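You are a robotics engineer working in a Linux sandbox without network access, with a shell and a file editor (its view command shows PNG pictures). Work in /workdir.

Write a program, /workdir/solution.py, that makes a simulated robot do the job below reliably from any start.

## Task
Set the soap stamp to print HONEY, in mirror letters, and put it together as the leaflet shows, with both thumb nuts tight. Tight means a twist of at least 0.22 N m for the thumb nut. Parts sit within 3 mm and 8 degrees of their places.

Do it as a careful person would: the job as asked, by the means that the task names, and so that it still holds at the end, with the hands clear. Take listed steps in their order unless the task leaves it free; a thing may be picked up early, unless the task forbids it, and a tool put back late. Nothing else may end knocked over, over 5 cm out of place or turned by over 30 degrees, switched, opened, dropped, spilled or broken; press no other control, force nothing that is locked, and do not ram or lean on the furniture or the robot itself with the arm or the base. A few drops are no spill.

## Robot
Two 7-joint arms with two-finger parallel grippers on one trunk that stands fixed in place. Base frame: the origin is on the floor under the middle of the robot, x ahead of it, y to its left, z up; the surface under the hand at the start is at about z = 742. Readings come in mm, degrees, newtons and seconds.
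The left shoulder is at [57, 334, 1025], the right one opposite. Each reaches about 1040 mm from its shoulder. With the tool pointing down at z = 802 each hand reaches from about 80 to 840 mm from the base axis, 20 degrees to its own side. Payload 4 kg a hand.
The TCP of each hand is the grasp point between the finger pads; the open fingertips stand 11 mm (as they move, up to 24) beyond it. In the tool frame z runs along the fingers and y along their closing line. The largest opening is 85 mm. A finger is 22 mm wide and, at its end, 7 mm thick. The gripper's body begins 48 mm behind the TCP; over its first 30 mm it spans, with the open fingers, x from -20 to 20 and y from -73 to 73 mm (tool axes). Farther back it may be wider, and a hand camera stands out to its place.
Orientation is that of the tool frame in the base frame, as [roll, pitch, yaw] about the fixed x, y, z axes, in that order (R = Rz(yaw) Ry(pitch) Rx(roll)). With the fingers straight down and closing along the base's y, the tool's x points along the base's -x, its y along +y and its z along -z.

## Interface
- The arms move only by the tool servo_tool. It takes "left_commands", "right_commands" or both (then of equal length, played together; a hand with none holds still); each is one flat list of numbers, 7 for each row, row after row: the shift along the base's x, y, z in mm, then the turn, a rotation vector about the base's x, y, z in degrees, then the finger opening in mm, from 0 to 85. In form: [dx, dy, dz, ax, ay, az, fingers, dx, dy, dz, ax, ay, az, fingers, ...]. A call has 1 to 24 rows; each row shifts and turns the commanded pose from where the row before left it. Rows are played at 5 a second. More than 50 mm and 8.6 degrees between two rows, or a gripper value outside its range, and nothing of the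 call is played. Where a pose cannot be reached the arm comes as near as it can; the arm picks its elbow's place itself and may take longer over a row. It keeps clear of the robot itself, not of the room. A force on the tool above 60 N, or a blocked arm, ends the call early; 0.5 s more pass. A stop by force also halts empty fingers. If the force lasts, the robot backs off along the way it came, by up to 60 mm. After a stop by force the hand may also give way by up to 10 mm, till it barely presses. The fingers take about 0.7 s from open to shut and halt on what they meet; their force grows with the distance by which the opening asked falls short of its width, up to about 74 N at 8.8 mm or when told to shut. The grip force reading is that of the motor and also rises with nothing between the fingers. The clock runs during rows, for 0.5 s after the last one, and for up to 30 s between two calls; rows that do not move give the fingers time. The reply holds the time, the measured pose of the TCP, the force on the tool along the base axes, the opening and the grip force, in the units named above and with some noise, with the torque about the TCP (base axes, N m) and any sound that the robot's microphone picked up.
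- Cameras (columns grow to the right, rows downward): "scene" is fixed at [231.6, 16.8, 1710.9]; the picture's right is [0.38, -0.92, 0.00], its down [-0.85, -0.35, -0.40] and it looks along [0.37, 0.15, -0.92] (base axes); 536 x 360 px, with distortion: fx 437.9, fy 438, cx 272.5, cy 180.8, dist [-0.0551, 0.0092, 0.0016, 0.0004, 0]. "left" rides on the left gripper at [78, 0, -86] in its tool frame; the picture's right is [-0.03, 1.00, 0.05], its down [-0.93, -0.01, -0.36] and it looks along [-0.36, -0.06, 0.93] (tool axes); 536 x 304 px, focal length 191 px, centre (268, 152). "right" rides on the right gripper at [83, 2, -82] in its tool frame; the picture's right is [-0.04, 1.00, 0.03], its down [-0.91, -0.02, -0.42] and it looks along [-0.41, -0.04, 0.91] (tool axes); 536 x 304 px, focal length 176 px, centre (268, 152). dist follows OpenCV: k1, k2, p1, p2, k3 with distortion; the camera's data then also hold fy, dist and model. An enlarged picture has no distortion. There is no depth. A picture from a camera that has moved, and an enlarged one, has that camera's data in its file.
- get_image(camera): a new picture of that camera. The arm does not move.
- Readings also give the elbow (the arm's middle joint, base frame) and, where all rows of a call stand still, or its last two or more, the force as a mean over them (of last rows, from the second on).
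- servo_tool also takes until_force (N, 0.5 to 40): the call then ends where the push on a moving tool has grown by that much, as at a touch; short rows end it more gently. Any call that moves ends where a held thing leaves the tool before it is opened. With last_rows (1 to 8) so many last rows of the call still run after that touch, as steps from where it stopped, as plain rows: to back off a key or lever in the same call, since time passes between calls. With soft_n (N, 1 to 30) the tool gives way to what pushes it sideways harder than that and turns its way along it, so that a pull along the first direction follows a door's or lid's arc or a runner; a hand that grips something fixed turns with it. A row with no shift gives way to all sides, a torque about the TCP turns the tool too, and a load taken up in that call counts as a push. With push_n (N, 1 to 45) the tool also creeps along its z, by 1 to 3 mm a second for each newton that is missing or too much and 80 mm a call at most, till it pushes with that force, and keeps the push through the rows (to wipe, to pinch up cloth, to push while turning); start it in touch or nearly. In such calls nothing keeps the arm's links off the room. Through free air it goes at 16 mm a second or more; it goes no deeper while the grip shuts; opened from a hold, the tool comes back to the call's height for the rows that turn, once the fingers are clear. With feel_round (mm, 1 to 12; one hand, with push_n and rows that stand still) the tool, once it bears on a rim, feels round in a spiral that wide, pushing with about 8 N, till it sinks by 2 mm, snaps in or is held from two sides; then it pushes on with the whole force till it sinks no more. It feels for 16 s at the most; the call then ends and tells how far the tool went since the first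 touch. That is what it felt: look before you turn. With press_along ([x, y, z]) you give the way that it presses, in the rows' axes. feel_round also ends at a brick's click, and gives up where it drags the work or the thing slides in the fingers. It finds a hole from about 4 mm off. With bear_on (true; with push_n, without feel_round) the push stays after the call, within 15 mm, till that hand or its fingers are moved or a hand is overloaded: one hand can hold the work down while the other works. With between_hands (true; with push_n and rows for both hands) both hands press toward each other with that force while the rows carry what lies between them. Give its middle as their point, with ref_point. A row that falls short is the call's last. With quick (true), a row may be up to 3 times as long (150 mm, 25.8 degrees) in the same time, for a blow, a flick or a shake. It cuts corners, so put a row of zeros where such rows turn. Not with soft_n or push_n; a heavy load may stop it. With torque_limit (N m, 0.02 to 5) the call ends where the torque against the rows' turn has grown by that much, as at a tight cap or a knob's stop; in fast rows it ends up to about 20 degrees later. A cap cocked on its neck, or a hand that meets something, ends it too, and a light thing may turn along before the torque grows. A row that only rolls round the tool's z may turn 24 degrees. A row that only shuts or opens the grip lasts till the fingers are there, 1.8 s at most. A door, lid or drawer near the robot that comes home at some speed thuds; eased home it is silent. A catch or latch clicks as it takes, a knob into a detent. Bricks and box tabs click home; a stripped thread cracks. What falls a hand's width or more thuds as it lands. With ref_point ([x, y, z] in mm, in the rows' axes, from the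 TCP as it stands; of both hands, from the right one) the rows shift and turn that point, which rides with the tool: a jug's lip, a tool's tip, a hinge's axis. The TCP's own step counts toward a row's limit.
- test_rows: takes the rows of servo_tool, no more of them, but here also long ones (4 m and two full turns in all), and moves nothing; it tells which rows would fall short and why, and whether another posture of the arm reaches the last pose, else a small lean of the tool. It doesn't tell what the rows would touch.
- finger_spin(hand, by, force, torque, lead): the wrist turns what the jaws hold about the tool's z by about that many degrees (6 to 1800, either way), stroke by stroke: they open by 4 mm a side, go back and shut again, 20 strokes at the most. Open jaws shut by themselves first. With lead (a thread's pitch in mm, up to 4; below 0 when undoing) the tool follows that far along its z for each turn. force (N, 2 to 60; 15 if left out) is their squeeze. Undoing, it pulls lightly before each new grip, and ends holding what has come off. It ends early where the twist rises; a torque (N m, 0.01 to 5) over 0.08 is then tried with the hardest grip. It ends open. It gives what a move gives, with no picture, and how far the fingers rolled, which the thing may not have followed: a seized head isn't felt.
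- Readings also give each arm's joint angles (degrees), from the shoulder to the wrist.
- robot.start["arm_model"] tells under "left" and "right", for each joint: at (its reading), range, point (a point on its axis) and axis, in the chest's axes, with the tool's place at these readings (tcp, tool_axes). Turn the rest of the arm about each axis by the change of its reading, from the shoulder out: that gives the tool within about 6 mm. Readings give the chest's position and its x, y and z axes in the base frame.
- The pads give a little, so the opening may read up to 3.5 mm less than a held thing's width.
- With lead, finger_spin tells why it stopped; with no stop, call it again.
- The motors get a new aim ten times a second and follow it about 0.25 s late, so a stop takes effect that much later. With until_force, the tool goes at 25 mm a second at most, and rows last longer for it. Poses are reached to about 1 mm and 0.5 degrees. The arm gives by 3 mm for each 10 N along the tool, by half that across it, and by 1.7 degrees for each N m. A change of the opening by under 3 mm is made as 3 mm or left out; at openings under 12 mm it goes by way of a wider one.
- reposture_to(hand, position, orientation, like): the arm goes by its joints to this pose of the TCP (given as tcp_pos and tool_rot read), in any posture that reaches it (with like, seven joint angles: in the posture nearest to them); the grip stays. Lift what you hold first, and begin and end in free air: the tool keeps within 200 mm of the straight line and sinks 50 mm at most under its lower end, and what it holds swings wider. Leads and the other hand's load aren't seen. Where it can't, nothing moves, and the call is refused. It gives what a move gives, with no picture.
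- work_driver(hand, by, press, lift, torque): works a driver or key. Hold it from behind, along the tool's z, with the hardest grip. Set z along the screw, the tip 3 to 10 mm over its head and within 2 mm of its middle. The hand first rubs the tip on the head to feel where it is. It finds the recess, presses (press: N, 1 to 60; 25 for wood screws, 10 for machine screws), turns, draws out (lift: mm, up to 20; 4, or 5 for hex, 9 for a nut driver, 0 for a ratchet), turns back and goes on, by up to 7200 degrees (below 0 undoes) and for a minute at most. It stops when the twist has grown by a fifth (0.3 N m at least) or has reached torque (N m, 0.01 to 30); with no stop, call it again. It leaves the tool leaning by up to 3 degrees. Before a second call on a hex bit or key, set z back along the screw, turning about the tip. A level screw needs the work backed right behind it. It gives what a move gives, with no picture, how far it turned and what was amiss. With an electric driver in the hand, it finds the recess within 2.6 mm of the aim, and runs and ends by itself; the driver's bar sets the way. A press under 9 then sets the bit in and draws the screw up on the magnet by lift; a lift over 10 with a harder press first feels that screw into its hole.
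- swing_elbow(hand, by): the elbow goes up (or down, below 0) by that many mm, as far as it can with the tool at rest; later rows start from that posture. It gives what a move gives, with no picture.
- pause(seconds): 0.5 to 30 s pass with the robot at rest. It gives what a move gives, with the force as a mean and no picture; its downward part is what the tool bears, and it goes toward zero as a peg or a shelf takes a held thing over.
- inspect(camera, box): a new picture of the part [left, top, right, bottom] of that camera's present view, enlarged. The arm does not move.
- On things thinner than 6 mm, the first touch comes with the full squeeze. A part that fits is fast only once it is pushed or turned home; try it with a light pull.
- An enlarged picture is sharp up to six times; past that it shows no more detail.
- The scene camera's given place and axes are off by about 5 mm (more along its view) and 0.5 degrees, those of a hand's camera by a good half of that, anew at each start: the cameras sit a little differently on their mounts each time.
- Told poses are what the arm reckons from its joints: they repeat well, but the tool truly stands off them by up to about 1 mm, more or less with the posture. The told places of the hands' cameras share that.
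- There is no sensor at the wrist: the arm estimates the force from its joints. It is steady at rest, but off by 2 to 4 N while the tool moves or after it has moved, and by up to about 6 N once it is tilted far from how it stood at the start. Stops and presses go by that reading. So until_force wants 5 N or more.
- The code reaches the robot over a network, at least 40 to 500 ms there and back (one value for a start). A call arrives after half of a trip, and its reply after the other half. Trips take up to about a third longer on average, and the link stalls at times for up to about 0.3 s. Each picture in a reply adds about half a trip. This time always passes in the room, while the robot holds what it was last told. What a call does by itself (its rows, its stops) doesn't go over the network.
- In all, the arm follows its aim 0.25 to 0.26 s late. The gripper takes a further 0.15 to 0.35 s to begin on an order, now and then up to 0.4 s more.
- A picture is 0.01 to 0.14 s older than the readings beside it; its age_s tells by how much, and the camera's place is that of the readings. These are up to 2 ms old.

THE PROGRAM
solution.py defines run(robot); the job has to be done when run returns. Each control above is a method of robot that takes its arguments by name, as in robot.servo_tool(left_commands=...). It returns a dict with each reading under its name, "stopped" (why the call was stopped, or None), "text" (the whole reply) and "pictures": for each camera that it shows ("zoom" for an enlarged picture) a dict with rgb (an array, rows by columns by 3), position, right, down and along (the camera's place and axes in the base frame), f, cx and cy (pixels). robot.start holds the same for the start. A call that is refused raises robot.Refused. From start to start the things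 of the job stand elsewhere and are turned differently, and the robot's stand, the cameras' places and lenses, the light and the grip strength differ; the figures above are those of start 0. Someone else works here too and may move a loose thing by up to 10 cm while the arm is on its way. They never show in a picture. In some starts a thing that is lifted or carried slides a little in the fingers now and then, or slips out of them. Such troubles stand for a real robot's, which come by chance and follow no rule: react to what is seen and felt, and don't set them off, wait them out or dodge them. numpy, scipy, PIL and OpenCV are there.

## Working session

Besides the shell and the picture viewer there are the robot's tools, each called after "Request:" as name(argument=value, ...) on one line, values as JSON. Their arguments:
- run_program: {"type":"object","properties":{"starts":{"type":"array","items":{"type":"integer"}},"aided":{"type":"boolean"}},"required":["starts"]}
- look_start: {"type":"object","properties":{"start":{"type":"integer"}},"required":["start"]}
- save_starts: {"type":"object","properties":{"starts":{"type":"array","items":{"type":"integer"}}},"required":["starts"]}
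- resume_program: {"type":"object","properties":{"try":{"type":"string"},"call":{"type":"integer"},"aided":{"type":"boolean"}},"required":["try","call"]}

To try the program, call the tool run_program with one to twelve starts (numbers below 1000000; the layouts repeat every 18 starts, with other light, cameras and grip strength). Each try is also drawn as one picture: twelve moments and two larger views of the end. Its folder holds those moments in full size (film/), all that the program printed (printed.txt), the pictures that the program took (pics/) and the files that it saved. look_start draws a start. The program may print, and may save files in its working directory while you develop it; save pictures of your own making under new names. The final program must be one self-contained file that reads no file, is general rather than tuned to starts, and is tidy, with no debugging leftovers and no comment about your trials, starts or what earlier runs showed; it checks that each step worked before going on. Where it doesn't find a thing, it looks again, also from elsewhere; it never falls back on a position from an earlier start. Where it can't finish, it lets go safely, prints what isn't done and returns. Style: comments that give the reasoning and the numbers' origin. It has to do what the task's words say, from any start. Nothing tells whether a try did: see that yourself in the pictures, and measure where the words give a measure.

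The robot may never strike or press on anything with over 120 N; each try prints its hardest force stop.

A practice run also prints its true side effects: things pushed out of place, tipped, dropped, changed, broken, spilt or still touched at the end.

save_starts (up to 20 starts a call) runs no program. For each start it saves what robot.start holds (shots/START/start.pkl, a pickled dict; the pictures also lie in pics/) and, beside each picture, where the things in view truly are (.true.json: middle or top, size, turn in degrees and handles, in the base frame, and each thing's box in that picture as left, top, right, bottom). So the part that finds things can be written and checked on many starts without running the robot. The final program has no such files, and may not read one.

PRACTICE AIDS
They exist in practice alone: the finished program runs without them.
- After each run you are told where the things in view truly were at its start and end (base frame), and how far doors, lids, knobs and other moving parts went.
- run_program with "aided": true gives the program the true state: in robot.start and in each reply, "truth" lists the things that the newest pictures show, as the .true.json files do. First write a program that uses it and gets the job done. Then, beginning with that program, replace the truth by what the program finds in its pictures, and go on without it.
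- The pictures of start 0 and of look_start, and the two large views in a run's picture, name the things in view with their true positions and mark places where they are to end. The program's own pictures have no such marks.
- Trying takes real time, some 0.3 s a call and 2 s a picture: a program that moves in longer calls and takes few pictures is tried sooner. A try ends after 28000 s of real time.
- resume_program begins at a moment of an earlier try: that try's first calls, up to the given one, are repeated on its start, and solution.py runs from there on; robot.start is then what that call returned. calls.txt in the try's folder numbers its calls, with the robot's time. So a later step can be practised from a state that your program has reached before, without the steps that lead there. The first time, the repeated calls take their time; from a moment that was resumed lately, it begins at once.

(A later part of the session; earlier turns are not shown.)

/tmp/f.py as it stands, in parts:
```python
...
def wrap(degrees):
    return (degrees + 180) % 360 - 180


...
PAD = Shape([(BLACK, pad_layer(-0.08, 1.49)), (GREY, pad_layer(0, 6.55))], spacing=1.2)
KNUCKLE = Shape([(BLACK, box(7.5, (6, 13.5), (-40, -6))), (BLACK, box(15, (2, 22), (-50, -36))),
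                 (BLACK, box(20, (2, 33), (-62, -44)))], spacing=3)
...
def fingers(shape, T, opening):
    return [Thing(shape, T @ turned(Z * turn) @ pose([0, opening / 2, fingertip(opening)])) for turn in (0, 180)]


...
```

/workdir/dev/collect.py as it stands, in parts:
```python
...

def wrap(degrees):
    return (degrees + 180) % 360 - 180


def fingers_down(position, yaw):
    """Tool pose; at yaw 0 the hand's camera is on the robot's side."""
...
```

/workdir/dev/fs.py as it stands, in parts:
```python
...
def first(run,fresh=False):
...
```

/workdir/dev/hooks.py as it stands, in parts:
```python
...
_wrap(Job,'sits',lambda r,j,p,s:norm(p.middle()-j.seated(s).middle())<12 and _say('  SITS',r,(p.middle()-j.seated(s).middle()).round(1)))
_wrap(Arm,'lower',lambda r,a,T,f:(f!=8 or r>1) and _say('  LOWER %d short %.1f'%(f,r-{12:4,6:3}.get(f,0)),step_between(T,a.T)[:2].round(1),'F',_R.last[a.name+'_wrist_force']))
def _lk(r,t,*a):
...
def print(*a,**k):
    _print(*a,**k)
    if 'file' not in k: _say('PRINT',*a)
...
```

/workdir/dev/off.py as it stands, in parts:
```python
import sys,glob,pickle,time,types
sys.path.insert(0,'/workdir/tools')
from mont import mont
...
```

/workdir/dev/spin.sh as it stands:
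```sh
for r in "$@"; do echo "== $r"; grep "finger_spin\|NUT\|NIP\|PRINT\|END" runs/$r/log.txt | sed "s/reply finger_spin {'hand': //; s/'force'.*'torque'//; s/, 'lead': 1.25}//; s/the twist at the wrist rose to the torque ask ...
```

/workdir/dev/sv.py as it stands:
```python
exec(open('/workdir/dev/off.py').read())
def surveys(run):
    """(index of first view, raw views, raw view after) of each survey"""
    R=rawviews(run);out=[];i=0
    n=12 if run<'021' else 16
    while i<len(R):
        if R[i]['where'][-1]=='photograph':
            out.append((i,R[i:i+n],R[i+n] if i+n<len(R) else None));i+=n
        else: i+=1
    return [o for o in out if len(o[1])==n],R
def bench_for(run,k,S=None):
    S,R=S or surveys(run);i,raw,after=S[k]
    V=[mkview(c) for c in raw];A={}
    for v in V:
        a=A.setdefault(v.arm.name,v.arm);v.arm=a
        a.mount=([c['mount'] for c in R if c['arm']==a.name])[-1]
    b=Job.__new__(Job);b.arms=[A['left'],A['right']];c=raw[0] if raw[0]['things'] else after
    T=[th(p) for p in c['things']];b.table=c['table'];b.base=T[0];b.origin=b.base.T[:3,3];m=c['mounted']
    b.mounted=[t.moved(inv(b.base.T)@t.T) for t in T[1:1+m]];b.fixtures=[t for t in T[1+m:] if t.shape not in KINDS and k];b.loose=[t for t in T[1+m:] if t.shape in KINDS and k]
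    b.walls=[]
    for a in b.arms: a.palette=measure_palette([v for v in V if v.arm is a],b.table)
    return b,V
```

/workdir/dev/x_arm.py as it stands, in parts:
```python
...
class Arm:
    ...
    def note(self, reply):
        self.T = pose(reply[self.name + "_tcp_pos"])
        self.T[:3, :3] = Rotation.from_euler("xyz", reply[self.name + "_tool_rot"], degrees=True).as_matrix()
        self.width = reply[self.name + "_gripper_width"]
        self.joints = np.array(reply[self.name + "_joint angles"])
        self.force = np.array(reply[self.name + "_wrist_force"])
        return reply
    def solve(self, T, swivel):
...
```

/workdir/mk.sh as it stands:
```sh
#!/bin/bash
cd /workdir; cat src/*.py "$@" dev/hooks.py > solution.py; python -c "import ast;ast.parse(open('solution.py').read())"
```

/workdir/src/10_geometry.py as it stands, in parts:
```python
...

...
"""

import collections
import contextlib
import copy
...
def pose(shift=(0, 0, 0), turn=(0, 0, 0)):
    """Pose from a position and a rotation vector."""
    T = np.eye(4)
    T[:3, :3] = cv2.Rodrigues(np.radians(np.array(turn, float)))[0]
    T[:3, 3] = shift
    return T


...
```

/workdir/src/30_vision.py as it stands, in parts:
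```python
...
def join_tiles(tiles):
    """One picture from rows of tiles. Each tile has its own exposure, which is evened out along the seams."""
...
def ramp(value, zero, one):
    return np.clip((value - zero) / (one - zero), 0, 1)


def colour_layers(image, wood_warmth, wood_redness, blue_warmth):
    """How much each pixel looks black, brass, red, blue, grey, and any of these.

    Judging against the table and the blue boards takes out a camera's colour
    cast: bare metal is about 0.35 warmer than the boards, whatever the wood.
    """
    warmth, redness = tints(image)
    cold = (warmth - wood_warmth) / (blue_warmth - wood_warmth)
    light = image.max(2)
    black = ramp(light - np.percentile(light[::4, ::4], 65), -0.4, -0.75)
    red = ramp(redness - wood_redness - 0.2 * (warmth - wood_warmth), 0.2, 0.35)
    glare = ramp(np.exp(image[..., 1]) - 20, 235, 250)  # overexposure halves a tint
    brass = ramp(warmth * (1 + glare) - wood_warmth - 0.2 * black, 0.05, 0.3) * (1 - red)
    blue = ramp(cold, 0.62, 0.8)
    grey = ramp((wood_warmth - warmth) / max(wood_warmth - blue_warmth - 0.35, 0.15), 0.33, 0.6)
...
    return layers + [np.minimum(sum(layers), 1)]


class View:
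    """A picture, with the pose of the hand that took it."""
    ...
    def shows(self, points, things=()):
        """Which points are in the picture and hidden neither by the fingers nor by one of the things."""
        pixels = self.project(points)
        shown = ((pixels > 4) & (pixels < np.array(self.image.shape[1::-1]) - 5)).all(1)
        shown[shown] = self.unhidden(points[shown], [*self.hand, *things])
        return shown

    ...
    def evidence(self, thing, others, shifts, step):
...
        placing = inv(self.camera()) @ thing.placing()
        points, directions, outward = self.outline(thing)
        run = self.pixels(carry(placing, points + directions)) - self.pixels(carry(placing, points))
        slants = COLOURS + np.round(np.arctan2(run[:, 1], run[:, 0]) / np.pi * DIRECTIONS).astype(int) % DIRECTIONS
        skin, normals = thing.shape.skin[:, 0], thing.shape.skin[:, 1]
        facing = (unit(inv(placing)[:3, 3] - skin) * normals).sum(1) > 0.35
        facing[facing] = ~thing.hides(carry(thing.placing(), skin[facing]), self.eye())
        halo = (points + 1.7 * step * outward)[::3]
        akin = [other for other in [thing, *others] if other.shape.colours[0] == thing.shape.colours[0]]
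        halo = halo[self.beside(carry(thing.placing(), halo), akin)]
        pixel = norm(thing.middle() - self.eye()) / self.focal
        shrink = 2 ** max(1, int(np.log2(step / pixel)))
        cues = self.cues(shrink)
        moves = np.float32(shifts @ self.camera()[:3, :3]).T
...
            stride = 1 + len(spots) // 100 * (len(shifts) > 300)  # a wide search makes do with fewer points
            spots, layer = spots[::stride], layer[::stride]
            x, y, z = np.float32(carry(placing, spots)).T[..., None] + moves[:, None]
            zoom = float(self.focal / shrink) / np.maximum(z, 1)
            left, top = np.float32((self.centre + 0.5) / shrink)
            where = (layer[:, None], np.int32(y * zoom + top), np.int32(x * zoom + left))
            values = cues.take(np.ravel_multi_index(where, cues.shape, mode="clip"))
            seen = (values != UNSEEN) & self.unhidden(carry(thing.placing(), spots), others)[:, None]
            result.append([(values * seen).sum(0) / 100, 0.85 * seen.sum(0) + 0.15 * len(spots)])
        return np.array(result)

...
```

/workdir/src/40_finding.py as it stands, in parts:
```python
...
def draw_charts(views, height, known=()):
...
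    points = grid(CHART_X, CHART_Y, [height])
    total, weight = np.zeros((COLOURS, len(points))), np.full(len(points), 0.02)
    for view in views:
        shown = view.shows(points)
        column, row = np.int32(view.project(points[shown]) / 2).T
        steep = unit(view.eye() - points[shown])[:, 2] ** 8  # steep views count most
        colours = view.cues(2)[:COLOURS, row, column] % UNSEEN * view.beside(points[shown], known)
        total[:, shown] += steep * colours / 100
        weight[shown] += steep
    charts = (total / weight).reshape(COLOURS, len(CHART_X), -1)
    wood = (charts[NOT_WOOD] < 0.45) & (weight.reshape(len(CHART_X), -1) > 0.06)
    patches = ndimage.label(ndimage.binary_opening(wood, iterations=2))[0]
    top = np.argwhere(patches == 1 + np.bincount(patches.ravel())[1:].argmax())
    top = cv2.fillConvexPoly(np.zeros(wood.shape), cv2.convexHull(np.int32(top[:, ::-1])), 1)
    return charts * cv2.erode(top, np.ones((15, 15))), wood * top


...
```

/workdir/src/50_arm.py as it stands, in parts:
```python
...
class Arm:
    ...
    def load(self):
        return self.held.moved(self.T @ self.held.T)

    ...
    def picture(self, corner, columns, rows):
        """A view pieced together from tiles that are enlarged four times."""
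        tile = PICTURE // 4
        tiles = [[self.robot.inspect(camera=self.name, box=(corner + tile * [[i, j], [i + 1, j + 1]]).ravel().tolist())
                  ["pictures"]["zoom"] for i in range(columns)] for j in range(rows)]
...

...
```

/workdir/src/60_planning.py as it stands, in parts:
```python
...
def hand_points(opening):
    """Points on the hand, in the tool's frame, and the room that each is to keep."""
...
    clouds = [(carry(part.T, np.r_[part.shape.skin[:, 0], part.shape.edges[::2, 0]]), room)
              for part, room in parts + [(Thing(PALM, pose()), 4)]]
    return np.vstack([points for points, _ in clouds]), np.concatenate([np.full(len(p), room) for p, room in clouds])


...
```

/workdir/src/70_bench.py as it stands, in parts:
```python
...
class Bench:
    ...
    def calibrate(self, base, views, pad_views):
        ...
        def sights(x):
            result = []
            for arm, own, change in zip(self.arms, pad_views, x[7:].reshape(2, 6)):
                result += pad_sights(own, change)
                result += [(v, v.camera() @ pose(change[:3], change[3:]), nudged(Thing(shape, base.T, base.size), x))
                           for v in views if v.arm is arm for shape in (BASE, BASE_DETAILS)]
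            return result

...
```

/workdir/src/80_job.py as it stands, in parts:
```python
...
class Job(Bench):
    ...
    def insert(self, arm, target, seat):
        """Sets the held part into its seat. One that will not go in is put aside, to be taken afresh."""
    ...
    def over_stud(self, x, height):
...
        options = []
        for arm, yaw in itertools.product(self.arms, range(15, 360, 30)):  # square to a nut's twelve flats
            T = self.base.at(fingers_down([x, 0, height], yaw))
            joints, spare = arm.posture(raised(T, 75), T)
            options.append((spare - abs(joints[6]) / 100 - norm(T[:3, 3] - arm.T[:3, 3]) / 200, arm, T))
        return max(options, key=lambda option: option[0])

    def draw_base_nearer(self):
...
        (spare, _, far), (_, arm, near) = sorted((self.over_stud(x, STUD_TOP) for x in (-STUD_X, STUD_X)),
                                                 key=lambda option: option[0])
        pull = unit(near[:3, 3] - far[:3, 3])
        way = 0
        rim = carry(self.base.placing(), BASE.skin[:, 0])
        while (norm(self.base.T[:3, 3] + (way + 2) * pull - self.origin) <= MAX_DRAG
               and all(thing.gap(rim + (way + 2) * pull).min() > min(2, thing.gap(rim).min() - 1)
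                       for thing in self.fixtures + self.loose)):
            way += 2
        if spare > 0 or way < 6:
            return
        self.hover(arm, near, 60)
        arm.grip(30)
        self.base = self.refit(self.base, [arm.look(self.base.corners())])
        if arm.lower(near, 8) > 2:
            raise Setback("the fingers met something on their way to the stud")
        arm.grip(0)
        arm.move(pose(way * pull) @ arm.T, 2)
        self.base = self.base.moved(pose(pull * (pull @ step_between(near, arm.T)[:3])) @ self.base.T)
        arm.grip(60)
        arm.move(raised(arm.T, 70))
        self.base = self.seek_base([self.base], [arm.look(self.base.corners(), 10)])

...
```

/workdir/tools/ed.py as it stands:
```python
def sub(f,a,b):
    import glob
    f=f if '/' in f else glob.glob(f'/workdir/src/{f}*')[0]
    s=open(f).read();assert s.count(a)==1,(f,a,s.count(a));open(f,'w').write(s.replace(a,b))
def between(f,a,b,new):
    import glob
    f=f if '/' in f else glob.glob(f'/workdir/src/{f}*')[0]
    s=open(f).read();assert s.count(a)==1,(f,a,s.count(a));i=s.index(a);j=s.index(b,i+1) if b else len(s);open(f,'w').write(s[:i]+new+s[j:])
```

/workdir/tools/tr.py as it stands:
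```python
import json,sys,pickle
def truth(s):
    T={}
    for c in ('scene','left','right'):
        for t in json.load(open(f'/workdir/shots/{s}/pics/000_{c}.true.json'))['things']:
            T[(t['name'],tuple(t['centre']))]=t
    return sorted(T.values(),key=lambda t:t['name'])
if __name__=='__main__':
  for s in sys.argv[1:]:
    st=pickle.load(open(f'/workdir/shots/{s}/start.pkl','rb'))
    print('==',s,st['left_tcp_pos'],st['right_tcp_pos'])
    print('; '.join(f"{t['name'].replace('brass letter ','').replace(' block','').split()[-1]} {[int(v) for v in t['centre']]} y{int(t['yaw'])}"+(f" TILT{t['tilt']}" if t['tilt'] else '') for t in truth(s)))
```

```bash
cd /workdir && cat > /tmp/e4.py <<'E'
import sys
sys.path.insert(0,'/workdir/tools')
from ed import *
sub('10','''import collections
import contextlib''','''"""Sets the soap stamp to HONEY and puts it together as its leaflet shows.

The hands' cameras look over the table, and models of the things are fitted to
the pictures. Then, in the leaflet's order, each part is looked at closely,
taken, turned upright if need be, set into its seat by touch and looked at once
more. Each nut is run down and tightened until the wrist feels the twist.
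Whenever something is not as expected, the table is looked over again.
"""

import collections
import contextlib''')
sub('10','''def wrap(degrees):
    return (degrees + 180) % 360 - 180


''','')
sub('50','''        self.force = np.array(reply[self.name + "_wrist_force"])
''','')
sub('30','''    grey = ramp((wood_warmth - warmth) / max(wood_warmth - blue_warmth - 0.35, 0.15), 0.33, 0.6) * (1 - blue) * (1 - black)
    layers = [black * (1 - brass - red) * (1 - blue), brass, red, blue, grey]
''','''    grey = ramp((wood_warmth - warmth) / max(wood_warmth - blue_warmth - 0.35, 0.15), 0.33, 0.6)
    layers = [black * (1 - brass - red) * (1 - blue), brass, red, blue, grey * (1 - blue) * (1 - black)]
''')
sub('30','''"""For each shift of the thing, the sums and counts of three cues: its edges, its colours on it, and round it."""''',
'''"""For each shift of the thing, the sums and counts of three cues: its edges, its colours on it and round it."""''')
sub('30','''        result = []
        for spots, layer in ((points, slants), (skin[facing], thing.shape.colours[facing]), (halo, thing.shape.colours[:1])):''',
'''        colours, result = thing.shape.colours, []
        for spots, layer in ((points, slants), (skin[facing], colours[facing]), (halo, colours[:1])):''')
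sub('40','''"""Plans of the table at that height, 2 mm a cell: one for each colour, less the known parts, and one of bare wood."""''',
'''"""Plans of the table at that height, 2 mm a cell: of each colour, less the known parts, and of the bare wood."""''')
sub('50','''        first = tiles[0][0]
        return View(self, join_tiles([[t["rgb"] for t in row] for row in tiles]), first["f"], (first["cx"], first["cy"]))''',
'''        first, rgb = tiles[0][0], join_tiles([[t["rgb"] for t in row] for row in tiles])
        return View(self, rgb, first["f"], (first["cx"], first["cy"]))''')
sub('60','''    parts = [(pad, 0.4) for pad in fingers(PAD, pose(), opening)] + [(k, 1.5) for k in fingers(KNUCKLE, pose(), opening)]
''','''    parts = [(part, room) for shape, room in ((PAD, 0.4), (KNUCKLE, 1.5)) for part in fingers(shape, pose(), opening)]
''')
sub('80','''"""The arm that can best hold its tool upright at that height of the stud, the tool's pose, and its room to spare."""''',
'''"""The best way to hold a tool upright at that height of the stud: room to spare, arm and tool pose."""''')
sub('80','''"""A nut is turned with the tool upright. If a stud is too far out for that, the base is drawn in by the other."""''',
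'''"""Nuts are turned with the tool upright. If a stud is too far out for that, the base is drawn by the other."""''')
h=open('/workdir/dev/hooks.py').read()
h=h.replace("a.force","_R.last[a.name+'_wrist_force']")
open('/workdir/dev/hooks.py','w').write(h)
E
python /tmp/e4.py && ./mk.sh && awk 'length>120{print FILENAME":"FNR": "length}' src/*.py; grep -n "wrap(" dev/off.py dev/sv.py | head -3
```

```text
(no output)
```

Request:
run_program(starts=[39,40,41,42,43,44])

```text
start 39: the program ran to its end; ended at 2335 s after 1626 calls; force stops 0; side effects: none; picture: runs/027_start39/film.png
truly, at the start (base frame, mm): stamp base middle [664.0, -10.0, 767.0], turned -1.0 degrees; brass letter h block middle [768.0, 142.0, 755.0], turned 2.0 degrees; brass letter o block middle [549.0, 261.0, 746.0], turned 42.0 degrees; brass letter n block middle [632.0, 127.0, 756.0], turned -92.0 degrees; brass letter e block middle [614.0, 276.0, 763.0], turned 92.0 degrees; brass letter y block middle [752.0, 228.0, 755.0], turned 64.0 degrees; window clamp middle [733.0, -247.0, 763.0], turned 96.0 degrees; black spacer middle [575.0, -228.0, 753.0], turned 77.0 degrees; red bar guide middle [654.0, -183.0, 756.0], turned -81.0 degrees; black spacer middle [591.0, -293.0, 753.0], turned 7.0 degrees; red bar guide middle [650.0, -283.0, 756.0], turned -94.0 degrees; thumb nut middle [605.0, -175.0, 754.0], turned -130.0 degrees; thumb nut middle [557.0, -335.0, 754.0], turned 128.0 degrees; fittings board middle [659.0, -254.0, 749.0], turned -94.0 degrees; brass letter l block middle [616.0, 202.0, 763.0], turned 92.0 degrees; brass letter k block middle [615.0, 239.0, 763.0], turned -88.0 degrees
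truly, at the end (base frame, mm): stamp base middle [621.0, -12.0, 767.0], turned -3.0 degrees; brass letter h block middle [649.0, -14.0, 768.0], turned 177.0 degrees; brass letter o block middle [635.0, -13.0, 767.0], turned 177.0 degrees; brass letter n block middle [621.0, -12.0, 768.0], turned -3.0 degrees; brass letter e block middle [608.0, -12.0, 768.0], turned -3.0 degrees; brass letter y block middle [594.0, -11.0, 768.0], turned -3.0 degrees; window clamp middle [622.0, -12.0, 776.0], turned -3.0 degrees; black spacer middle [553.0, -8.0, 765.0], turned 100.0 degrees; red bar guide middle [679.0, -16.0, 785.0], turned -3.0 degrees; black spacer middle [690.0, -16.0, 765.0], turned 16.0 degrees; red bar guide middle [564.0, -9.0, 785.0], turned 177.0 degrees; thumb nut middle [553.0, -9.0, 795.0], turned 117.0 degrees; thumb nut middle [690.0, -16.0, 795.0], turned -117.0 degrees; brass letter k block middle [615.0, 239.0, 763.0], turned -88.0 degrees; brass letter l block middle [616.0, 202.0, 763.0], turned 92.0 degrees; type board middle [657.0, 222.0, 747.0], turned -88.0 degrees
Looking again: the letter block H has slipped out of the fingers.
Looking again: the thumb nut has slipped out of the fingers.
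Looking again: the thumb nut has slipped out of the fingers.
The stamp is set to HONEY and both nuts are tight.

start 40: the program ran to its end; ended at 1558 s after 1001 calls; force stops 0; side effects: none; picture: runs/027_start40/film.png
truly, at the start (base frame, mm): stamp base middle [575.0, 112.0, 775.0], turned 146.0 degrees; brass letter h block middle [763.0, 366.0, 763.0], turned -7.0 degrees; brass letter o block middle [731.0, 230.0, 763.0], turned 61.0 degrees; brass letter n block middle [618.0, 239.0, 763.0], turned -113.0 degrees; brass letter e block middle [684.0, 242.0, 763.0], turned -61.0 degrees; brass letter y block middle [744.0, 315.0, 763.0], turned -56.0 degrees; window clamp middle [652.0, -172.0, 772.0], turned 76.0 degrees; black spacer middle [504.0, -121.0, 761.0], turned 94.0 degrees; red bar guide middle [585.0, -98.0, 764.0], turned -135.0 degrees; black spacer middle [618.0, -14.0, 753.0], turned -44.0 degrees; red bar guide middle [569.0, -186.0, 764.0], turned 140.0 degrees; thumb nut middle [520.0, -65.0, 762.0], turned -118.0 degrees; thumb nut middle [552.0, -238.0, 762.0], turned -82.0 degrees; brass letter l block middle [592.0, 400.0, 771.0], turned 27.0 degrees; type board middle [628.0, 371.0, 754.0], turned -153.0 degrees; brass letter k block middle [626.0, 418.0, 771.0], turned -153.0 degrees
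truly, at the end (base frame, mm): stamp base middle [585.0, 125.0, 775.0], turned 133.0 degrees; brass letter h block middle [605.0, 104.0, 776.0], turned -47.0 degrees; brass letter o block middle [595.0, 115.0, 776.0], turned -47.0 degrees; brass letter n block middle [585.0, 125.0, 776.0], turned 133.0 degrees; brass letter e block middle [575.0, 136.0, 776.0], turned -47.0 degrees; brass letter y block middle [566.0, 146.0, 776.0], turned -47.0 degrees; window clamp middle [585.0, 125.0, 784.0], turned -47.0 degrees; black spacer middle [634.0, 73.0, 773.0], turned 103.0 degrees; red bar guide middle [545.0, 168.0, 794.0], turned 133.0 degrees; black spacer middle [537.0, 177.0, 773.0], turned -62.0 degrees; red bar guide middle [625.0, 82.0, 794.0], turned -47.0 degrees; thumb nut middle [537.0, 177.0, 804.0], turned -78.0 degrees; thumb nut middle [633.0, 73.0, 804.0], turned -1.0 degrees; brass letter l block middle [592.0, 400.0, 771.0], turned 27.0 degrees; brass letter k block middle [626.0, 418.0, 771.0], turned -153.0 degrees; type board middle [628.0, 371.0, 754.0], turned -153.0 degrees
Looking again: the spacer is not where it should be.
The stamp is set to HONEY and both nuts are tight.

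start 41: the program ran to its end; ended at 1767 s after 867 calls; force stops 0; side effects: none; picture: runs/027_start41/film.png
truly, at the start (base frame, mm): stamp base middle [650.0, 107.0, 770.0], turned -151.0 degrees; brass letter h block middle [752.0, 210.0, 758.0], turned -94.0 degrees; brass letter o block middle [722.0, 359.0, 758.0], turned 137.0 degrees; brass letter n block middle [630.0, 209.0, 758.0], turned 95.0 degrees; brass letter e block middle [573.0, 355.0, 766.0], turned 103.0 degrees; brass letter y block middle [748.0, 305.0, 758.0], turned -16.0 degrees; window clamp middle [757.0, -186.0, 765.0], turned 96.0 degrees; black spacer middle [622.0, -156.0, 755.0], turned -62.0 degrees; red bar guide middle [695.0, -164.0, 759.0], turned -73.0 degrees; black spacer middle [786.0, -29.0, 748.0], turned -113.0 degrees; red bar guide middle [689.0, -242.0, 759.0], turned 38.0 degrees; thumb nut middle [653.0, -43.0, 749.0], turned -93.0 degrees; thumb nut middle [616.0, -228.0, 757.0], turned 95.0 degrees; brass letter l block middle [590.0, 281.0, 766.0], turned 103.0 degrees; brass letter k block middle [582.0, 318.0, 766.0], turned -77.0 degrees; type board middle [628.0, 309.0, 749.0], turned -77.0 degrees
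truly, at the end (base frame, mm): stamp base middle [650.0, 107.0, 770.0], turned -151.0 degrees; brass letter h block middle [625.0, 93.0, 771.0], turned 29.0 degrees; brass letter o block middle [638.0, 100.0, 771.0], turned -151.0 degrees; brass letter n block middle [650.0, 107.0, 771.0], turned -151.0 degrees; brass letter e block middle [662.0, 114.0, 771.0], turned -151.0 degrees; brass letter y block middle [675.0, 121.0, 771.0], turned -151.0 degrees; window clamp middle [650.0, 107.0, 779.0], turned 29.0 degrees; black spacer middle [589.0, 73.0, 768.0], turned -45.0 degrees; red bar guide middle [702.0, 136.0, 789.0], turned 29.0 degrees; red bar guide middle [598.0, 79.0, 789.0], turned -151.0 degrees; thumb nut middle [712.0, 141.0, 799.0], turned -27.0 degrees; thumb nut middle [588.0, 73.0, 799.0], turned 151.0 degrees; brass letter k block middle [582.0, 318.0, 766.0], turned -77.0 degrees; brass letter l block middle [590.0, 281.0, 766.0], turned 103.0 degrees; type board middle [628.0, 309.0, 749.0], turned -77.0 degrees
The stamp is set to HONEY and both nuts are tight.

start 42: the program ran to its end; ended at 1257 s after 797 calls; force stops 0; side effects: none; picture: runs/027_start42/film.png
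truly, at the start (base frame, mm): stamp base middle [624.0, 67.0, 773.0], turned 129.0 degrees; brass letter h block middle [762.0, 269.0, 760.0], turned 15.0 degrees; brass letter o block middle [732.0, 184.0, 760.0], turned -149.0 degrees; brass letter n block middle [769.0, 188.0, 760.0], turned 175.0 degrees; brass letter e block middle [571.0, 193.0, 760.0], turned 60.0 degrees; brass letter y block middle [683.0, 296.0, 768.0], turned -77.0 degrees; window clamp middle [707.0, -213.0, 770.0], turned 87.0 degrees; black spacer middle [640.0, -96.0, 758.0], turned 74.0 degrees; red bar guide middle [636.0, -158.0, 761.0], turned -10.0 degrees; black spacer middle [545.0, -188.0, 758.0], turned 3.0 degrees; red bar guide middle [627.0, -217.0, 761.0], turned 127.0 degrees; thumb nut middle [591.0, -89.0, 759.0], turned -146.0 degrees; thumb nut middle [541.0, -128.0, 759.0], turned 138.0 degrees; brass letter l block middle [607.0, 259.0, 768.0], turned 103.0 degrees; brass letter k block middle [598.0, 297.0, 768.0], turned -77.0 degrees; type board middle [645.0, 288.0, 751.0], turned -77.0 degrees
truly, at the end (base frame, mm): stamp base middle [625.0, 67.0, 773.0], turned 129.0 degrees; brass letter h block middle [643.0, 43.0, 773.0], turned -51.0 degrees; brass letter o block middle [634.0, 55.0, 773.0], turned 129.0 degrees; brass letter n block middle [624.0, 67.0, 773.0], turned 129.0 degrees; brass letter e block middle [616.0, 78.0, 773.0], turned -51.0 degrees; brass letter y block middle [606.0, 89.0, 773.0], turned -51.0 degrees; window clamp middle [625.0, 66.0, 782.0], turned 129.0 degrees; black spacer middle [670.0, 11.0, 770.0], turned 81.0 degrees; red bar guide middle [663.0, 19.0, 792.0], turned -51.0 degrees; black spacer middle [580.0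, 123.0, 770.0], turned 10.0 degrees; red bar guide middle [587.0, 113.0, 792.0], turned 128.0 degrees; thumb nut middle [670.0, 10.0, 802.0], turned -129.0 degrees; thumb nut middle [580.0, 123.0, 801.0], turned 170.0 degrees; brass letter k block middle [598.0, 297.0, 768.0], turned -77.0 degrees; brass letter l block middle [607.0, 259.0, 768.0], turned 103.0 degrees; type board middle [645.0, 288.0, 751.0], turned -77.0 degrees
The stamp is set to HONEY and both nuts are tight.

start 43: the program ran to its end; ended at 1508 s after 929 calls; force stops 0; side effects: none; picture: runs/027_start43/film.png
truly, at the start (base frame, mm): stamp base middle [584.0, 107.0, 775.0], turned 12.0 degrees; brass letter h block middle [638.0, 292.0, 770.0], turned 78.0 degrees; brass letter o block middle [713.0, 207.0, 751.0], turned 170.0 degrees; brass letter n block middle [565.0, 199.0, 762.0], turned -179.0 degrees; brass letter e block middle [737.0, 322.0, 751.0], turned 124.0 degrees; brass letter y block middle [646.0, 333.0, 770.0], turned -102.0 degrees; window clamp middle [693.0, -165.0, 768.0], turned 92.0 degrees; black spacer middle [541.0, -157.0, 758.0], turned 4.0 degrees; red bar guide middle [614.0, -128.0, 761.0], turned 32.0 degrees; black spacer middle [568.0, -204.0, 758.0], turned 51.0 degrees; red bar guide middle [621.0, -248.0, 761.0], turned -108.0 degrees; thumb nut middle [545.0, -98.0, 759.0], turned -18.0 degrees; thumb nut middle [456.0, -260.0, 752.0], turned -55.0 degrees; brass letter l block middle [547.0, 290.0, 770.0], turned 78.0 degrees; brass letter k block middle [556.0, 330.0, 770.0], turned -102.0 degrees; type board middle [597.0, 300.0, 752.0], turned -102.0 degrees
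truly, at the end (base frame, mm): stamp base middle [583.0, 108.0, 775.0], turned 10.0 degrees; brass letter h block middle [552.0, 102.0, 775.0], turned -170.0 degrees; brass letter o block middle [568.0, 105.0, 775.0], turned 10.0 degrees; brass letter n block middle [584.0, 108.0, 775.0], turned -170.0 degrees; brass letter y block middle [614.0, 113.0, 775.0], turned -170.0 degrees; window clamp middle [584.0, 108.0, 784.0], turned 10.0 degrees; black spacer middle [660.0, 121.0, 772.0], turned 15.0 degrees; red bar guide middle [647.0, 118.0, 795.0], turned 9.0 degrees; black spacer middle [507.0, 95.0, 772.0], turned 79.0 degrees; red bar guide middle [520.0, 97.0, 795.0], turned -170.0 degrees; thumb nut middle [507.0, 94.0, 806.0], turned -129.0 degrees; thumb nut middle [659.0, 121.0, 806.0], turned 174.0 degrees; brass letter k block middle [556.0, 330.0, 770.0], turned -102.0 degrees; brass letter l block middle [547.0, 290.0, 770.0], turned 78.0 degrees; type board middle [597.0, 300.0, 752.0], turned -102.0 degrees
The stamp is set to HONEY and both nuts are tight.

start 44: the program ran to its end; ended at 2177 s after 1137 calls; force stops 0; side effects: none; picture: runs/027_start44/film.png
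truly, at the start (base frame, mm): stamp base middle [618.0, 147.0, 768.0], turned -31.0 degrees; brass letter h block middle [690.0, 396.0, 764.0], turned 89.0 degrees; brass letter o block middle [760.0, 400.0, 756.0], turned -160.0 degrees; brass letter n block middle [756.0, 318.0, 746.0], turned -30.0 degrees; brass letter e block middle [575.0, 370.0, 764.0], turned 2.0 degrees; brass letter y block middle [771.0, 351.0, 756.0], turned -114.0 degrees; window clamp middle [699.0, -121.0, 766.0], turned 97.0 degrees; black spacer middle [554.0, -114.0, 754.0], turned 51.0 degrees; red bar guide middle [620.0, -79.0, 758.0], turned 40.0 degrees; black spacer middle [712.0, 9.0, 746.0], turned -106.0 degrees; red bar guide middle [636.0, -166.0, 758.0], turned 89.0 degrees; thumb nut middle [598.0, 4.0, 747.0], turned 53.0 degrees; thumb nut middle [573.0, -266.0, 756.0], turned 66.0 degrees; fittings board middle [651.0, -142.0, 750.0], turned -74.0 degrees
truly, at the end (base frame, mm): stamp base middle [618.0, 147.0, 768.0], turned -31.0 degrees; brass letter h block middle [642.0, 133.0, 768.0], turned 148.0 degrees; brass letter o block middle [630.0, 140.0, 768.0], turned 149.0 degrees; brass letter n block middle [618.0, 148.0, 768.0], turned 149.0 degrees; brass letter e block middle [606.0, 155.0, 768.0], turned -32.0 degrees; brass letter y block middle [594.0, 162.0, 768.0], turned -31.0 degrees; window clamp middle [618.0, 147.0, 777.0], turned 149.0 degrees; red bar guide middle [568.0, 177.0, 786.0], turned 149.0 degrees; black spacer middle [558.0, 184.0, 765.0], turned -78.0 degrees; red bar guide middle [668.0, 117.0, 786.0], turned -32.0 degrees; thumb nut middle [559.0, 184.0, 796.0], turned 28.0 degrees; thumb nut middle [677.0, 111.0, 796.0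], turned 118.0 degrees; brass letter k block middle [609.0, 379.0, 764.0], turned -91.0 degrees; brass letter l block middle [609.0, 341.0, 764.0], turned 89.0 degrees; type board middle [651.0, 359.0, 747.0], turned -91.0 degrees
Looking again: the letter block N has slipped out of the fingers.
The stamp is set to HONEY and both nuts are tight.
```

```bash
cd /workdir && rm -rf runs/*/pics && bash dev/spin.sh 027_start39 027_start40 027_start41 027_start42 027_start43 027_start44 | grep -v ": 720.0" | cut -c1-170; grep -n "PRINT Look" -B6 runs/027_start39/log.txt runs/027_start44/log.txt -h | cut -c1-200
```

```text
== 027_start39
[432 532 v60] PRINT Looking again: the letter block H has slipped out of the fingers.
[1035 1265 v137] PRINT Looking again: the thumb nut has slipped out of the fingers.
[1233 1449 v156] PRINT Looking again: the thumb nut has slipped out of the fingers.
[1475 1870 v179]   'right', 'by': 720, : 0.08, 'lead': 1} TORQ | : 71.0 | strokes: 3
[1478 1882 v179]   NIP [  0.4  -0.1  -0.4   0.    0.  -26.1] w 26.8 26.8 F [-5.9, -6.0, 22.9] Tz 0.39 grip 71.8
[1479 1885 v179]   NIP [ 0.1  0.   0.   0.1  0.1 -0.7] w 26.8 26.8 F [2.3, -0.9, 1.8] Tz 0.11 grip 71.4
[1481 1889 v179] NUT 2231.0
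[1618 2314 v198]   'right', 'by': 720, : 0.08, 'lead': 1} TORQ | : 70.0 | strokes: 3
[1621 2324 v198]   NIP [  0.5   0.1  -0.6   0.1  -0.5 -26.4] w 26.8 26.8 F [-8.1, -6.2, 24.3] Tz 0.47 grip 72.0
[1622 2328 v198]   NIP [ 0.2 -0.1  0.   0.1  0.4 -0.5] w 26.8 26.8 F [1.5, -1.1, 1.2] Tz 0.24 grip 71.8
[1624 2331 v198] NUT 2230.0
[1625 2335 v198] PRINT The stamp is set to HONEY and both nuts are tight.
[1625 2335 v198] END real 2356 cpu 196 mem 599
== 027_start40
[424 462 v58] PRINT Looking again: the spacer is not where it should be.
[924 1219 v116]   'left', 'by': 720, : 0.08, 'lead': 1} TORQ | : 271.0 | strokes: 4
[927 1228 v116]   NIP [  1.5  -1.6  -8.9   0.   -0.4 -26.3] w 27.6 28.1 F [-7.9, 2.2, 24.6] Tz 0.51 grip 41.2
[928 1231 v116]   NIP [ 0.   0.2  0.   0.2  0.1 -0.4] w 28.1 28.1 F [-0.4, -1.2, 0.9] Tz 0.41 grip 41.9
[930 1234 v116] NUT 2431.0
[993 1538 v123]   'left', 'by': 720, : 0.08, 'lead': 1} TORQ | : 245.0 | strokes: 4
[996 1546 v123]   NIP [  4.7  -1.7  -8.8  -0.3  -0.7 -26.3] w 27.6 28.1 F [-1.8, -0.4, 25.4] Tz 0.46 grip 41.2
[997 1549 v123]   NIP [-2.9  1.6 -0.1  0.5  0.3 -0.3] w 28.1 28.1 F [1.3, -2.2, 1.3] Tz 0.32 grip 41.5
[999 1553 v123] NUT 2405.0
[1001 1558 v123] PRINT The stamp is set to HONEY and both nuts are tight.
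[1001 1558 v123] END real 2027 cpu 113 mem 549
== 027_start41
[781 1395 v104]   'left', 'by': 720, : 0.08, 'lead': 1} TORQ | : 286.0 | strokes: 4
[784 1405 v104]   NIP [  1.6  -2.3  -3.1   0.1  -0.7 -26.6] w 27.6 28.4 F [-3.1, 3.3, 23.3] Tz 0.26 grip 31.4
[785 1409 v104]   NIP [ 0.3 -0.5 -2.2 -0.2  0.1 -5.3] w 28.4 28.4 F [-4.7, 2.8, 25.4] Tz 0.25 grip 32.2
[786 1414 v104]   NIP [ 0.1 -0.8 -1.8 -0.  -0.4 -4.2] w 28.4 28.4 F [-2.4, 2.7, 23.1] Tz 0.2 grip 32.2
[787 1418 v104]   NIP [ 0.2 -0.2 -1.6 -0.1  0.5 -3.4] w 28.4 28.0 F [-1.4, 0.4, 24.8] Tz 0.44 grip 31.7
[788 1422 v104]   NIP [-1.1  0.5 -0.1  0.4  0.2 -0.4] w 28.0 28.0 F [4.7, -2.0, 1.0] Tz 0.18 grip 32.3
[790 1426 v104] NUT 2446.0
[860 1744 v111]   'right', 'by': 720, : 0.08, 'lead': 1} TORQ | : 296.0 | strokes: 4
[863 1754 v111]   NIP [  1.6  -0.1  -3.2   0.3   0.  -26.3] w 27.6 28.4 F [-3.4, -3.2, 22.8] Tz 0.41 grip 31.7
[864 1758 v111]   NIP [-0.4 -0.2  0.  -0.   0.1 -0.4] w 28.4 28.4 F [5.5, 4.0, 1.2] Tz 0.25 grip 31.5
[866 1762 v111] NUT 2456.0
[867 1767 v111] PRINT The stamp is set to HONEY and both nuts are tight.
[867 1767 v111] END real 1917 cpu 89 mem 510
== 027_start42
[724 962 v98]   'left', 'by': 720, : 0.08, 'lead': 1} TORQ | : 681.0 | strokes: 6
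[727 972 v98]   NIP [  0.8  -2.3  -8.7  -0.2  -0.7 -26.7] w 28.6 28.9 F [-4.4, -0.7, 20.3] Tz 0.46 grip 47.5
[728 976 v98]   NIP [ 0.   0.1  0.  -0.2  0.2 -0.4] w 28.9 28.9 F [1.4, -3.2, 1.9] Tz 0.25 grip 46.8
[730 979 v98] NUT 2121.0
[788 1233 v105]   'left', 'by': 720, : 0.08, 'lead': 1} TORQ | : 662.0 | strokes: 6
[791 1244 v105]   NIP [  1.8  -2.6  -9.4  -0.4  -0.6 -25.7] w 28.6 28.6 F [-7.5, -0.9, 24.1] Tz 0.6 grip 47.0
[792 1246 v105]   NIP [ 0.  -0.1  0.   0.2  0.1 -0.3] w 28.6 28.6 F [2.2, -6.3, 0.3] Tz 0.48 grip 46.8
[795 1251 v105] NUT 2102.0
[797 1257 v105] PRINT The stamp is set to HONEY and both nuts are tight.
[797 1257 v105] END real 1580 cpu 95 mem 525
== 027_start43
[853 1201 v120]   'left', 'by': 720, : 0.08, 'lead': 1} TORQ | : 97.0 | strokes: 3
[856 1210 v120]   NIP [  0.5  -1.1  -0.4  -0.4  -0.2 -25.5] w 30.0 30.0 F [-6.2, 3.7, 22.6] Tz 0.92 grip 58.4
[857 1213 v120]   NIP [-0.5 -0.3  0.2 -0.1 -0.1 -1. ] w 30.0 30.0 F [3.6, -2.4, 1.5] Tz 0.02 grip 59.2
[859 1216 v120] NUT 2257.0
[922 1489 v127]   'right', 'by': 720, : 0.08, 'lead': 1} TORQ | : 106.0 | strokes: 3
[925 1497 v127]   NIP [  0.7   2.3  -0.6   0.1  -0.3 -25.2] w 30.0 30.0 F [-5.4, -6.3, 22.6] Tz 0.84 grip 58.5
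[926 1500 v127]   NIP [-0.3 -1.3  0.2  0.2  0.4 -0.9] w 30.0 30.0 F [1.6, 5.1, 1.1] Tz 0.1 grip 58.6
[928 1503 v127] NUT 2266.0
[929 1508 v127] PRINT The stamp is set to HONEY and both nuts are tight.
[929 1508 v127] END real 1768 cpu 95 mem 491
== 027_start44
[354 503 v46] PRINT Looking again: the letter block N has slipped out of the fingers.
[1030 1754 v137]   'left', 'by': 720, : 0.08, 'lead': 1} TORQ | : 392.0 | strokes: 5
[1033 1764 v137]   NIP [ -0.4  -0.8  -0.4  -0.1  -0.2 -26. ] w 27.3 27.3 F [-4.9, 3.7, 24.5] Tz 0.67 grip 74.3
[1034 1767 v137]   NIP [ 0.   0.   0.  -0.1 -0.1 -0.6] w 27.3 27.3 F [2.6, -0.2, 4.0] Tz 0.2 grip 74.9
[1036 1772 v137] NUT 2552.0
[1130 2155 v150]   'left', 'by': 720, : 0.08, 'lead': 1} TORQ | : 373.0 | strokes: 5
[1133 2164 v150]   NIP [  0.3  -0.7  -0.3  -0.4  -0.2 -26.3] w 27.6 27.3 F [-10.8, 4.1, 25.0] Tz 0.63 grip 74.6
[1134 2168 v150]   NIP [ 0.1 -0.1 -0.1  0.2  0.1 -0.7] w 27.3 27.3 F [-0.8, -1.2, -0.7] Tz 0.35 grip 74.7
[1136 2171 v150] NUT 2533.0
[1137 2176 v150] PRINT The stamp is set to HONEY and both nuts are tight.
[1137 2176 v150] END real 2130 cpu 121 mem 579
70-[415 502 v57]   SITS True [ 0.5 -0.   0. ]
71-[415 502 v57]   SITS True [ 0.5 -0.   0. ]
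72-[415 502 v57] PLAN left H [767.5 141.6 755.7] y2.2 t0.0 s0.64 -> H [692.3 -10.6 768.1] y-1.3 t0.0 s0.00 w14.8 tilt 7/7 tip [ 5.2  0.  21.1] final
73-[423 517 v59]   SEEN H [767.6 142.1 755.7] y2.2 t0.0 s0.59 d [0.  0.5 0. ]
74-[430 529 v60]   HOLD w14.8/14.8 off [ 0.5 -0.  -0.3] r1.0
75-[432 532 v60]   reply servo_tool {} stopped in row 4 (left hand): the held thing left the tool | 
76:[432 532 v60] PRINT Looking again: the letter block H has slipped out of the fingers.
--
170-[1019 1239 v134]   SITS True [ 0.2 -0.1 -0. ]
171-[1019 1239 v134]   SITS True [ 0.2 -0.1 -0. ]
172-[1019 1239 v134] PLAN right nut [ 556.9 -335.3  754. ] y7.7 t0.0 s0.75 -> nut [553.2  -9.4 802.5] y27.2 t0.0 s0.00 w26.8 tilt 0/0 tip [0.  0.  7.4] final
173-[1026 1250 v136]   SEEN nut [ 557.1 -334.9  754. ] y8.2 t0.0 s0.58 d [0.3 0.4 0.5]
174-[1033 1262 v137]   HOLD w26.8/26.8 off [-0.3  0.2 -0.5] r0.2
175-[1035 1265 v137]   reply servo_tool {} stopped in row 4 (right hand): the held thing left the tool | 
176:[1035 1265 v137] PRINT Looking again: the thumb nut has slipped out of the fingers.
--
185-    L [616.3 201.2 763.5] y91.4 t0.0 s0.52
186-    nut [ 556.9 -334.9  754.8] y7.6 t0.0 s0.76
187-[1217 1394 v153] PLAN right nut [ 556.9 -334.9  754.8] y7.6 t0.0 s0.76 -> nut [552.7  -9.4 802.5] y27.2 t0.0 s0.00 w26.8 tilt 0/0 tip [0.  0.  7.4] final
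188-[1224 1433 v155]   SEEN nut [ 557.5 -334.5  754.8] y8.5 t0.0 s0.62 d [0.6 0.3 1. ]
189-[1231 1445 v156]   HOLD w26.8/26.8 off [-0.4  0.2  0.4] r0.9
190-[1233 1449 v156]   reply servo_tool {} stopped in row 7 (right hand): the held thing left the tool | 
191:[1233 1449 v156] PRINT Looking again: the thumb nut has slipped out of the fingers.
--
46-[330 455 v41] PLAN left block [450.8  -2.1 747.9] y-90.1 t90.0 s0.55 -> block [450.    0.  757.8] y30.0 t0.0 s0.55 w20.7 tilt 30/60 tip [ 0.8  0.  15.5] final
47-[337 467 v43]   SEEN N [450.7  -2.6 747.9] y-90.1 t90.0 s0.56 d [-0.1 -0.6  0. ]
48-[337 467 v43] PLAN left N [450.7  -2.6 747.9] y-90.1 t90.0 s0.56 -> N [450.    0.  757.8] y60.0 t0.0 s0.56 w20.7 tilt 30/60 tip [ 0.8  0.  15.5] 
49-[344 477 v45]   SEEN N [450.9  -2.5 747.9] y-90.2 t90.0 s0.51 d [ 0.2  0.1 -0.2]
50-[351 491 v46]   HOLD w20.8/20.7 off [ 0.7  0.  -0.6] r1.3
51-[354 503 v46]   reply reposture_to {'hand': 'left'} stopped (left hand): the held thing left the tool | 
52:[354 503 v46] PRINT Looking again: the letter block N has slipped out of the fingers.
```

View /workdir/runs/027_start43/film.png

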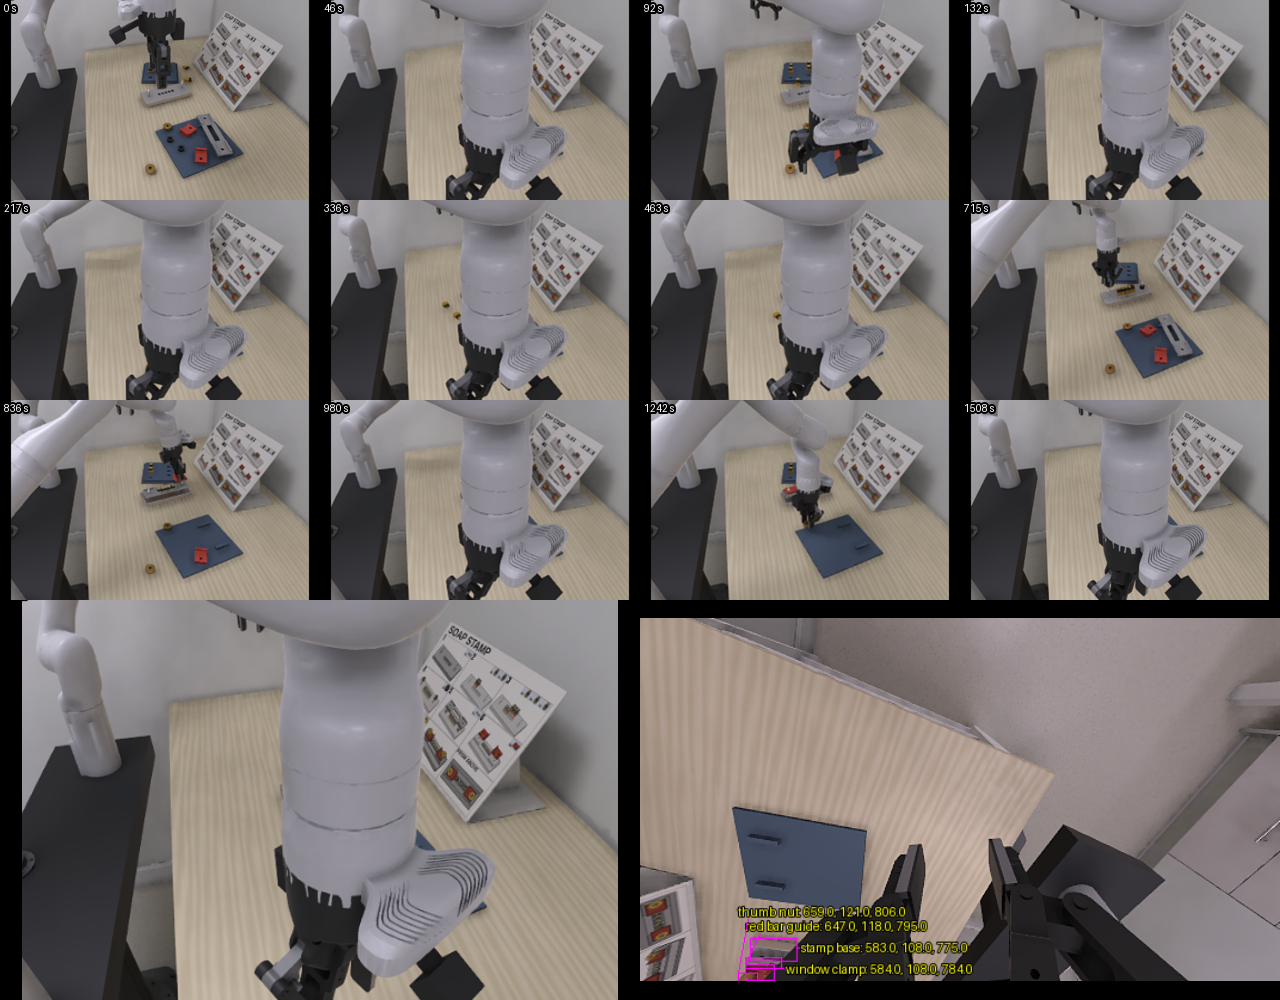

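```bash
cd /workdir && cat > dev/slip.py <<'E'
import pickle,numpy as np
T={'022_start21':[(567,15,114),(701,-16,22)],'022_start25':[(510,95,-121),(661,121,-154)],'022_start27':[(503,50,129),(657,64,6)],'022_start38':[(486,-19,177),(619,20,61)],
'027_start39':[(553,-9,117),(690,-16,-117)],'027_start40':[(537,177,-78),(633,73,-1)],'027_start41':[(712,141,-27),(588,73,151)],'027_start42':[(670,10,-129),(580,123,170)],'027_start43':[(507,94,-129),(659,121,174)],'027_start44':[(559,184,28),(677,111,118)]}
for d,N in T.items():
    st,log=pickle.load(open('runs/%s/rec.pkl'%d,'rb'));last={}
    for n,name,k,r in log:
        if name=='finger_spin': h=k['hand'];i=int(np.argmin([np.hypot(x-r[h+'_tcp_pos'][0],y-r[h+'_tcp_pos'][1]) for x,y,_ in N]));tot=0
        if 'push_n' in k:
            tot+=np.array(k[h+'_commands']).reshape(-1,7)[:,5].sum()
            last[i]='turn %.0f slip %.0f grip %.0f'%(tot,(N[i][2]-r[h+'_tool_rot'][2]+15+5)%30-5,r[h+'_grasp_force'])
    print(d,list(last.values()))
E
python dev/slip.py; cat > /tmp/v.py <<'E'
import pickle,cv2,sys,numpy as np
f=open('/workdir/runs/027_start43/views.pkl','rb');V=[]
while 1:
    try: c=pickle.load(f)
    except EOFError: break
    V=(V+[c])[-5:]
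ims=[cv2.imdecode(c['rgb'],1) for c in V if 'sight_base' in c['where']]
cv2.imwrite('/workdir/dev/o.png',ims[-1])
E
python /tmp/v.py
```

```text
022_start21 ['turn -26 slip 21 grip 60', 'turn -26 slip -0 grip 60']
022_start25 ['turn -26 slip -1 grip 96', 'turn -26 slip 0 grip 96']
022_start27 ['turn -26 slip 3 grip 70', 'turn -26 slip 0 grip 70']
022_start38 ['turn -26 slip -0 grip 78', 'turn -26 slip 2 grip 78']
027_start39 ['turn -27 slip 0 grip 71', 'turn -27 slip 2 grip 72']
027_start40 ['turn -27 slip 21 grip 42', 'turn -27 slip 5 grip 42']
027_start41 ['turn -40 slip 23 grip 32', 'turn -27 slip 11 grip 32']
027_start42 ['turn -27 slip 9 grip 47', 'turn -27 slip 4 grip 47']
027_start43 ['turn -27 slip -0 grip 59', 'turn -27 slip 1 grip 59']
027_start44 ['turn -27 slip 1 grip 75', 'turn -27 slip 2 grip 75']
```

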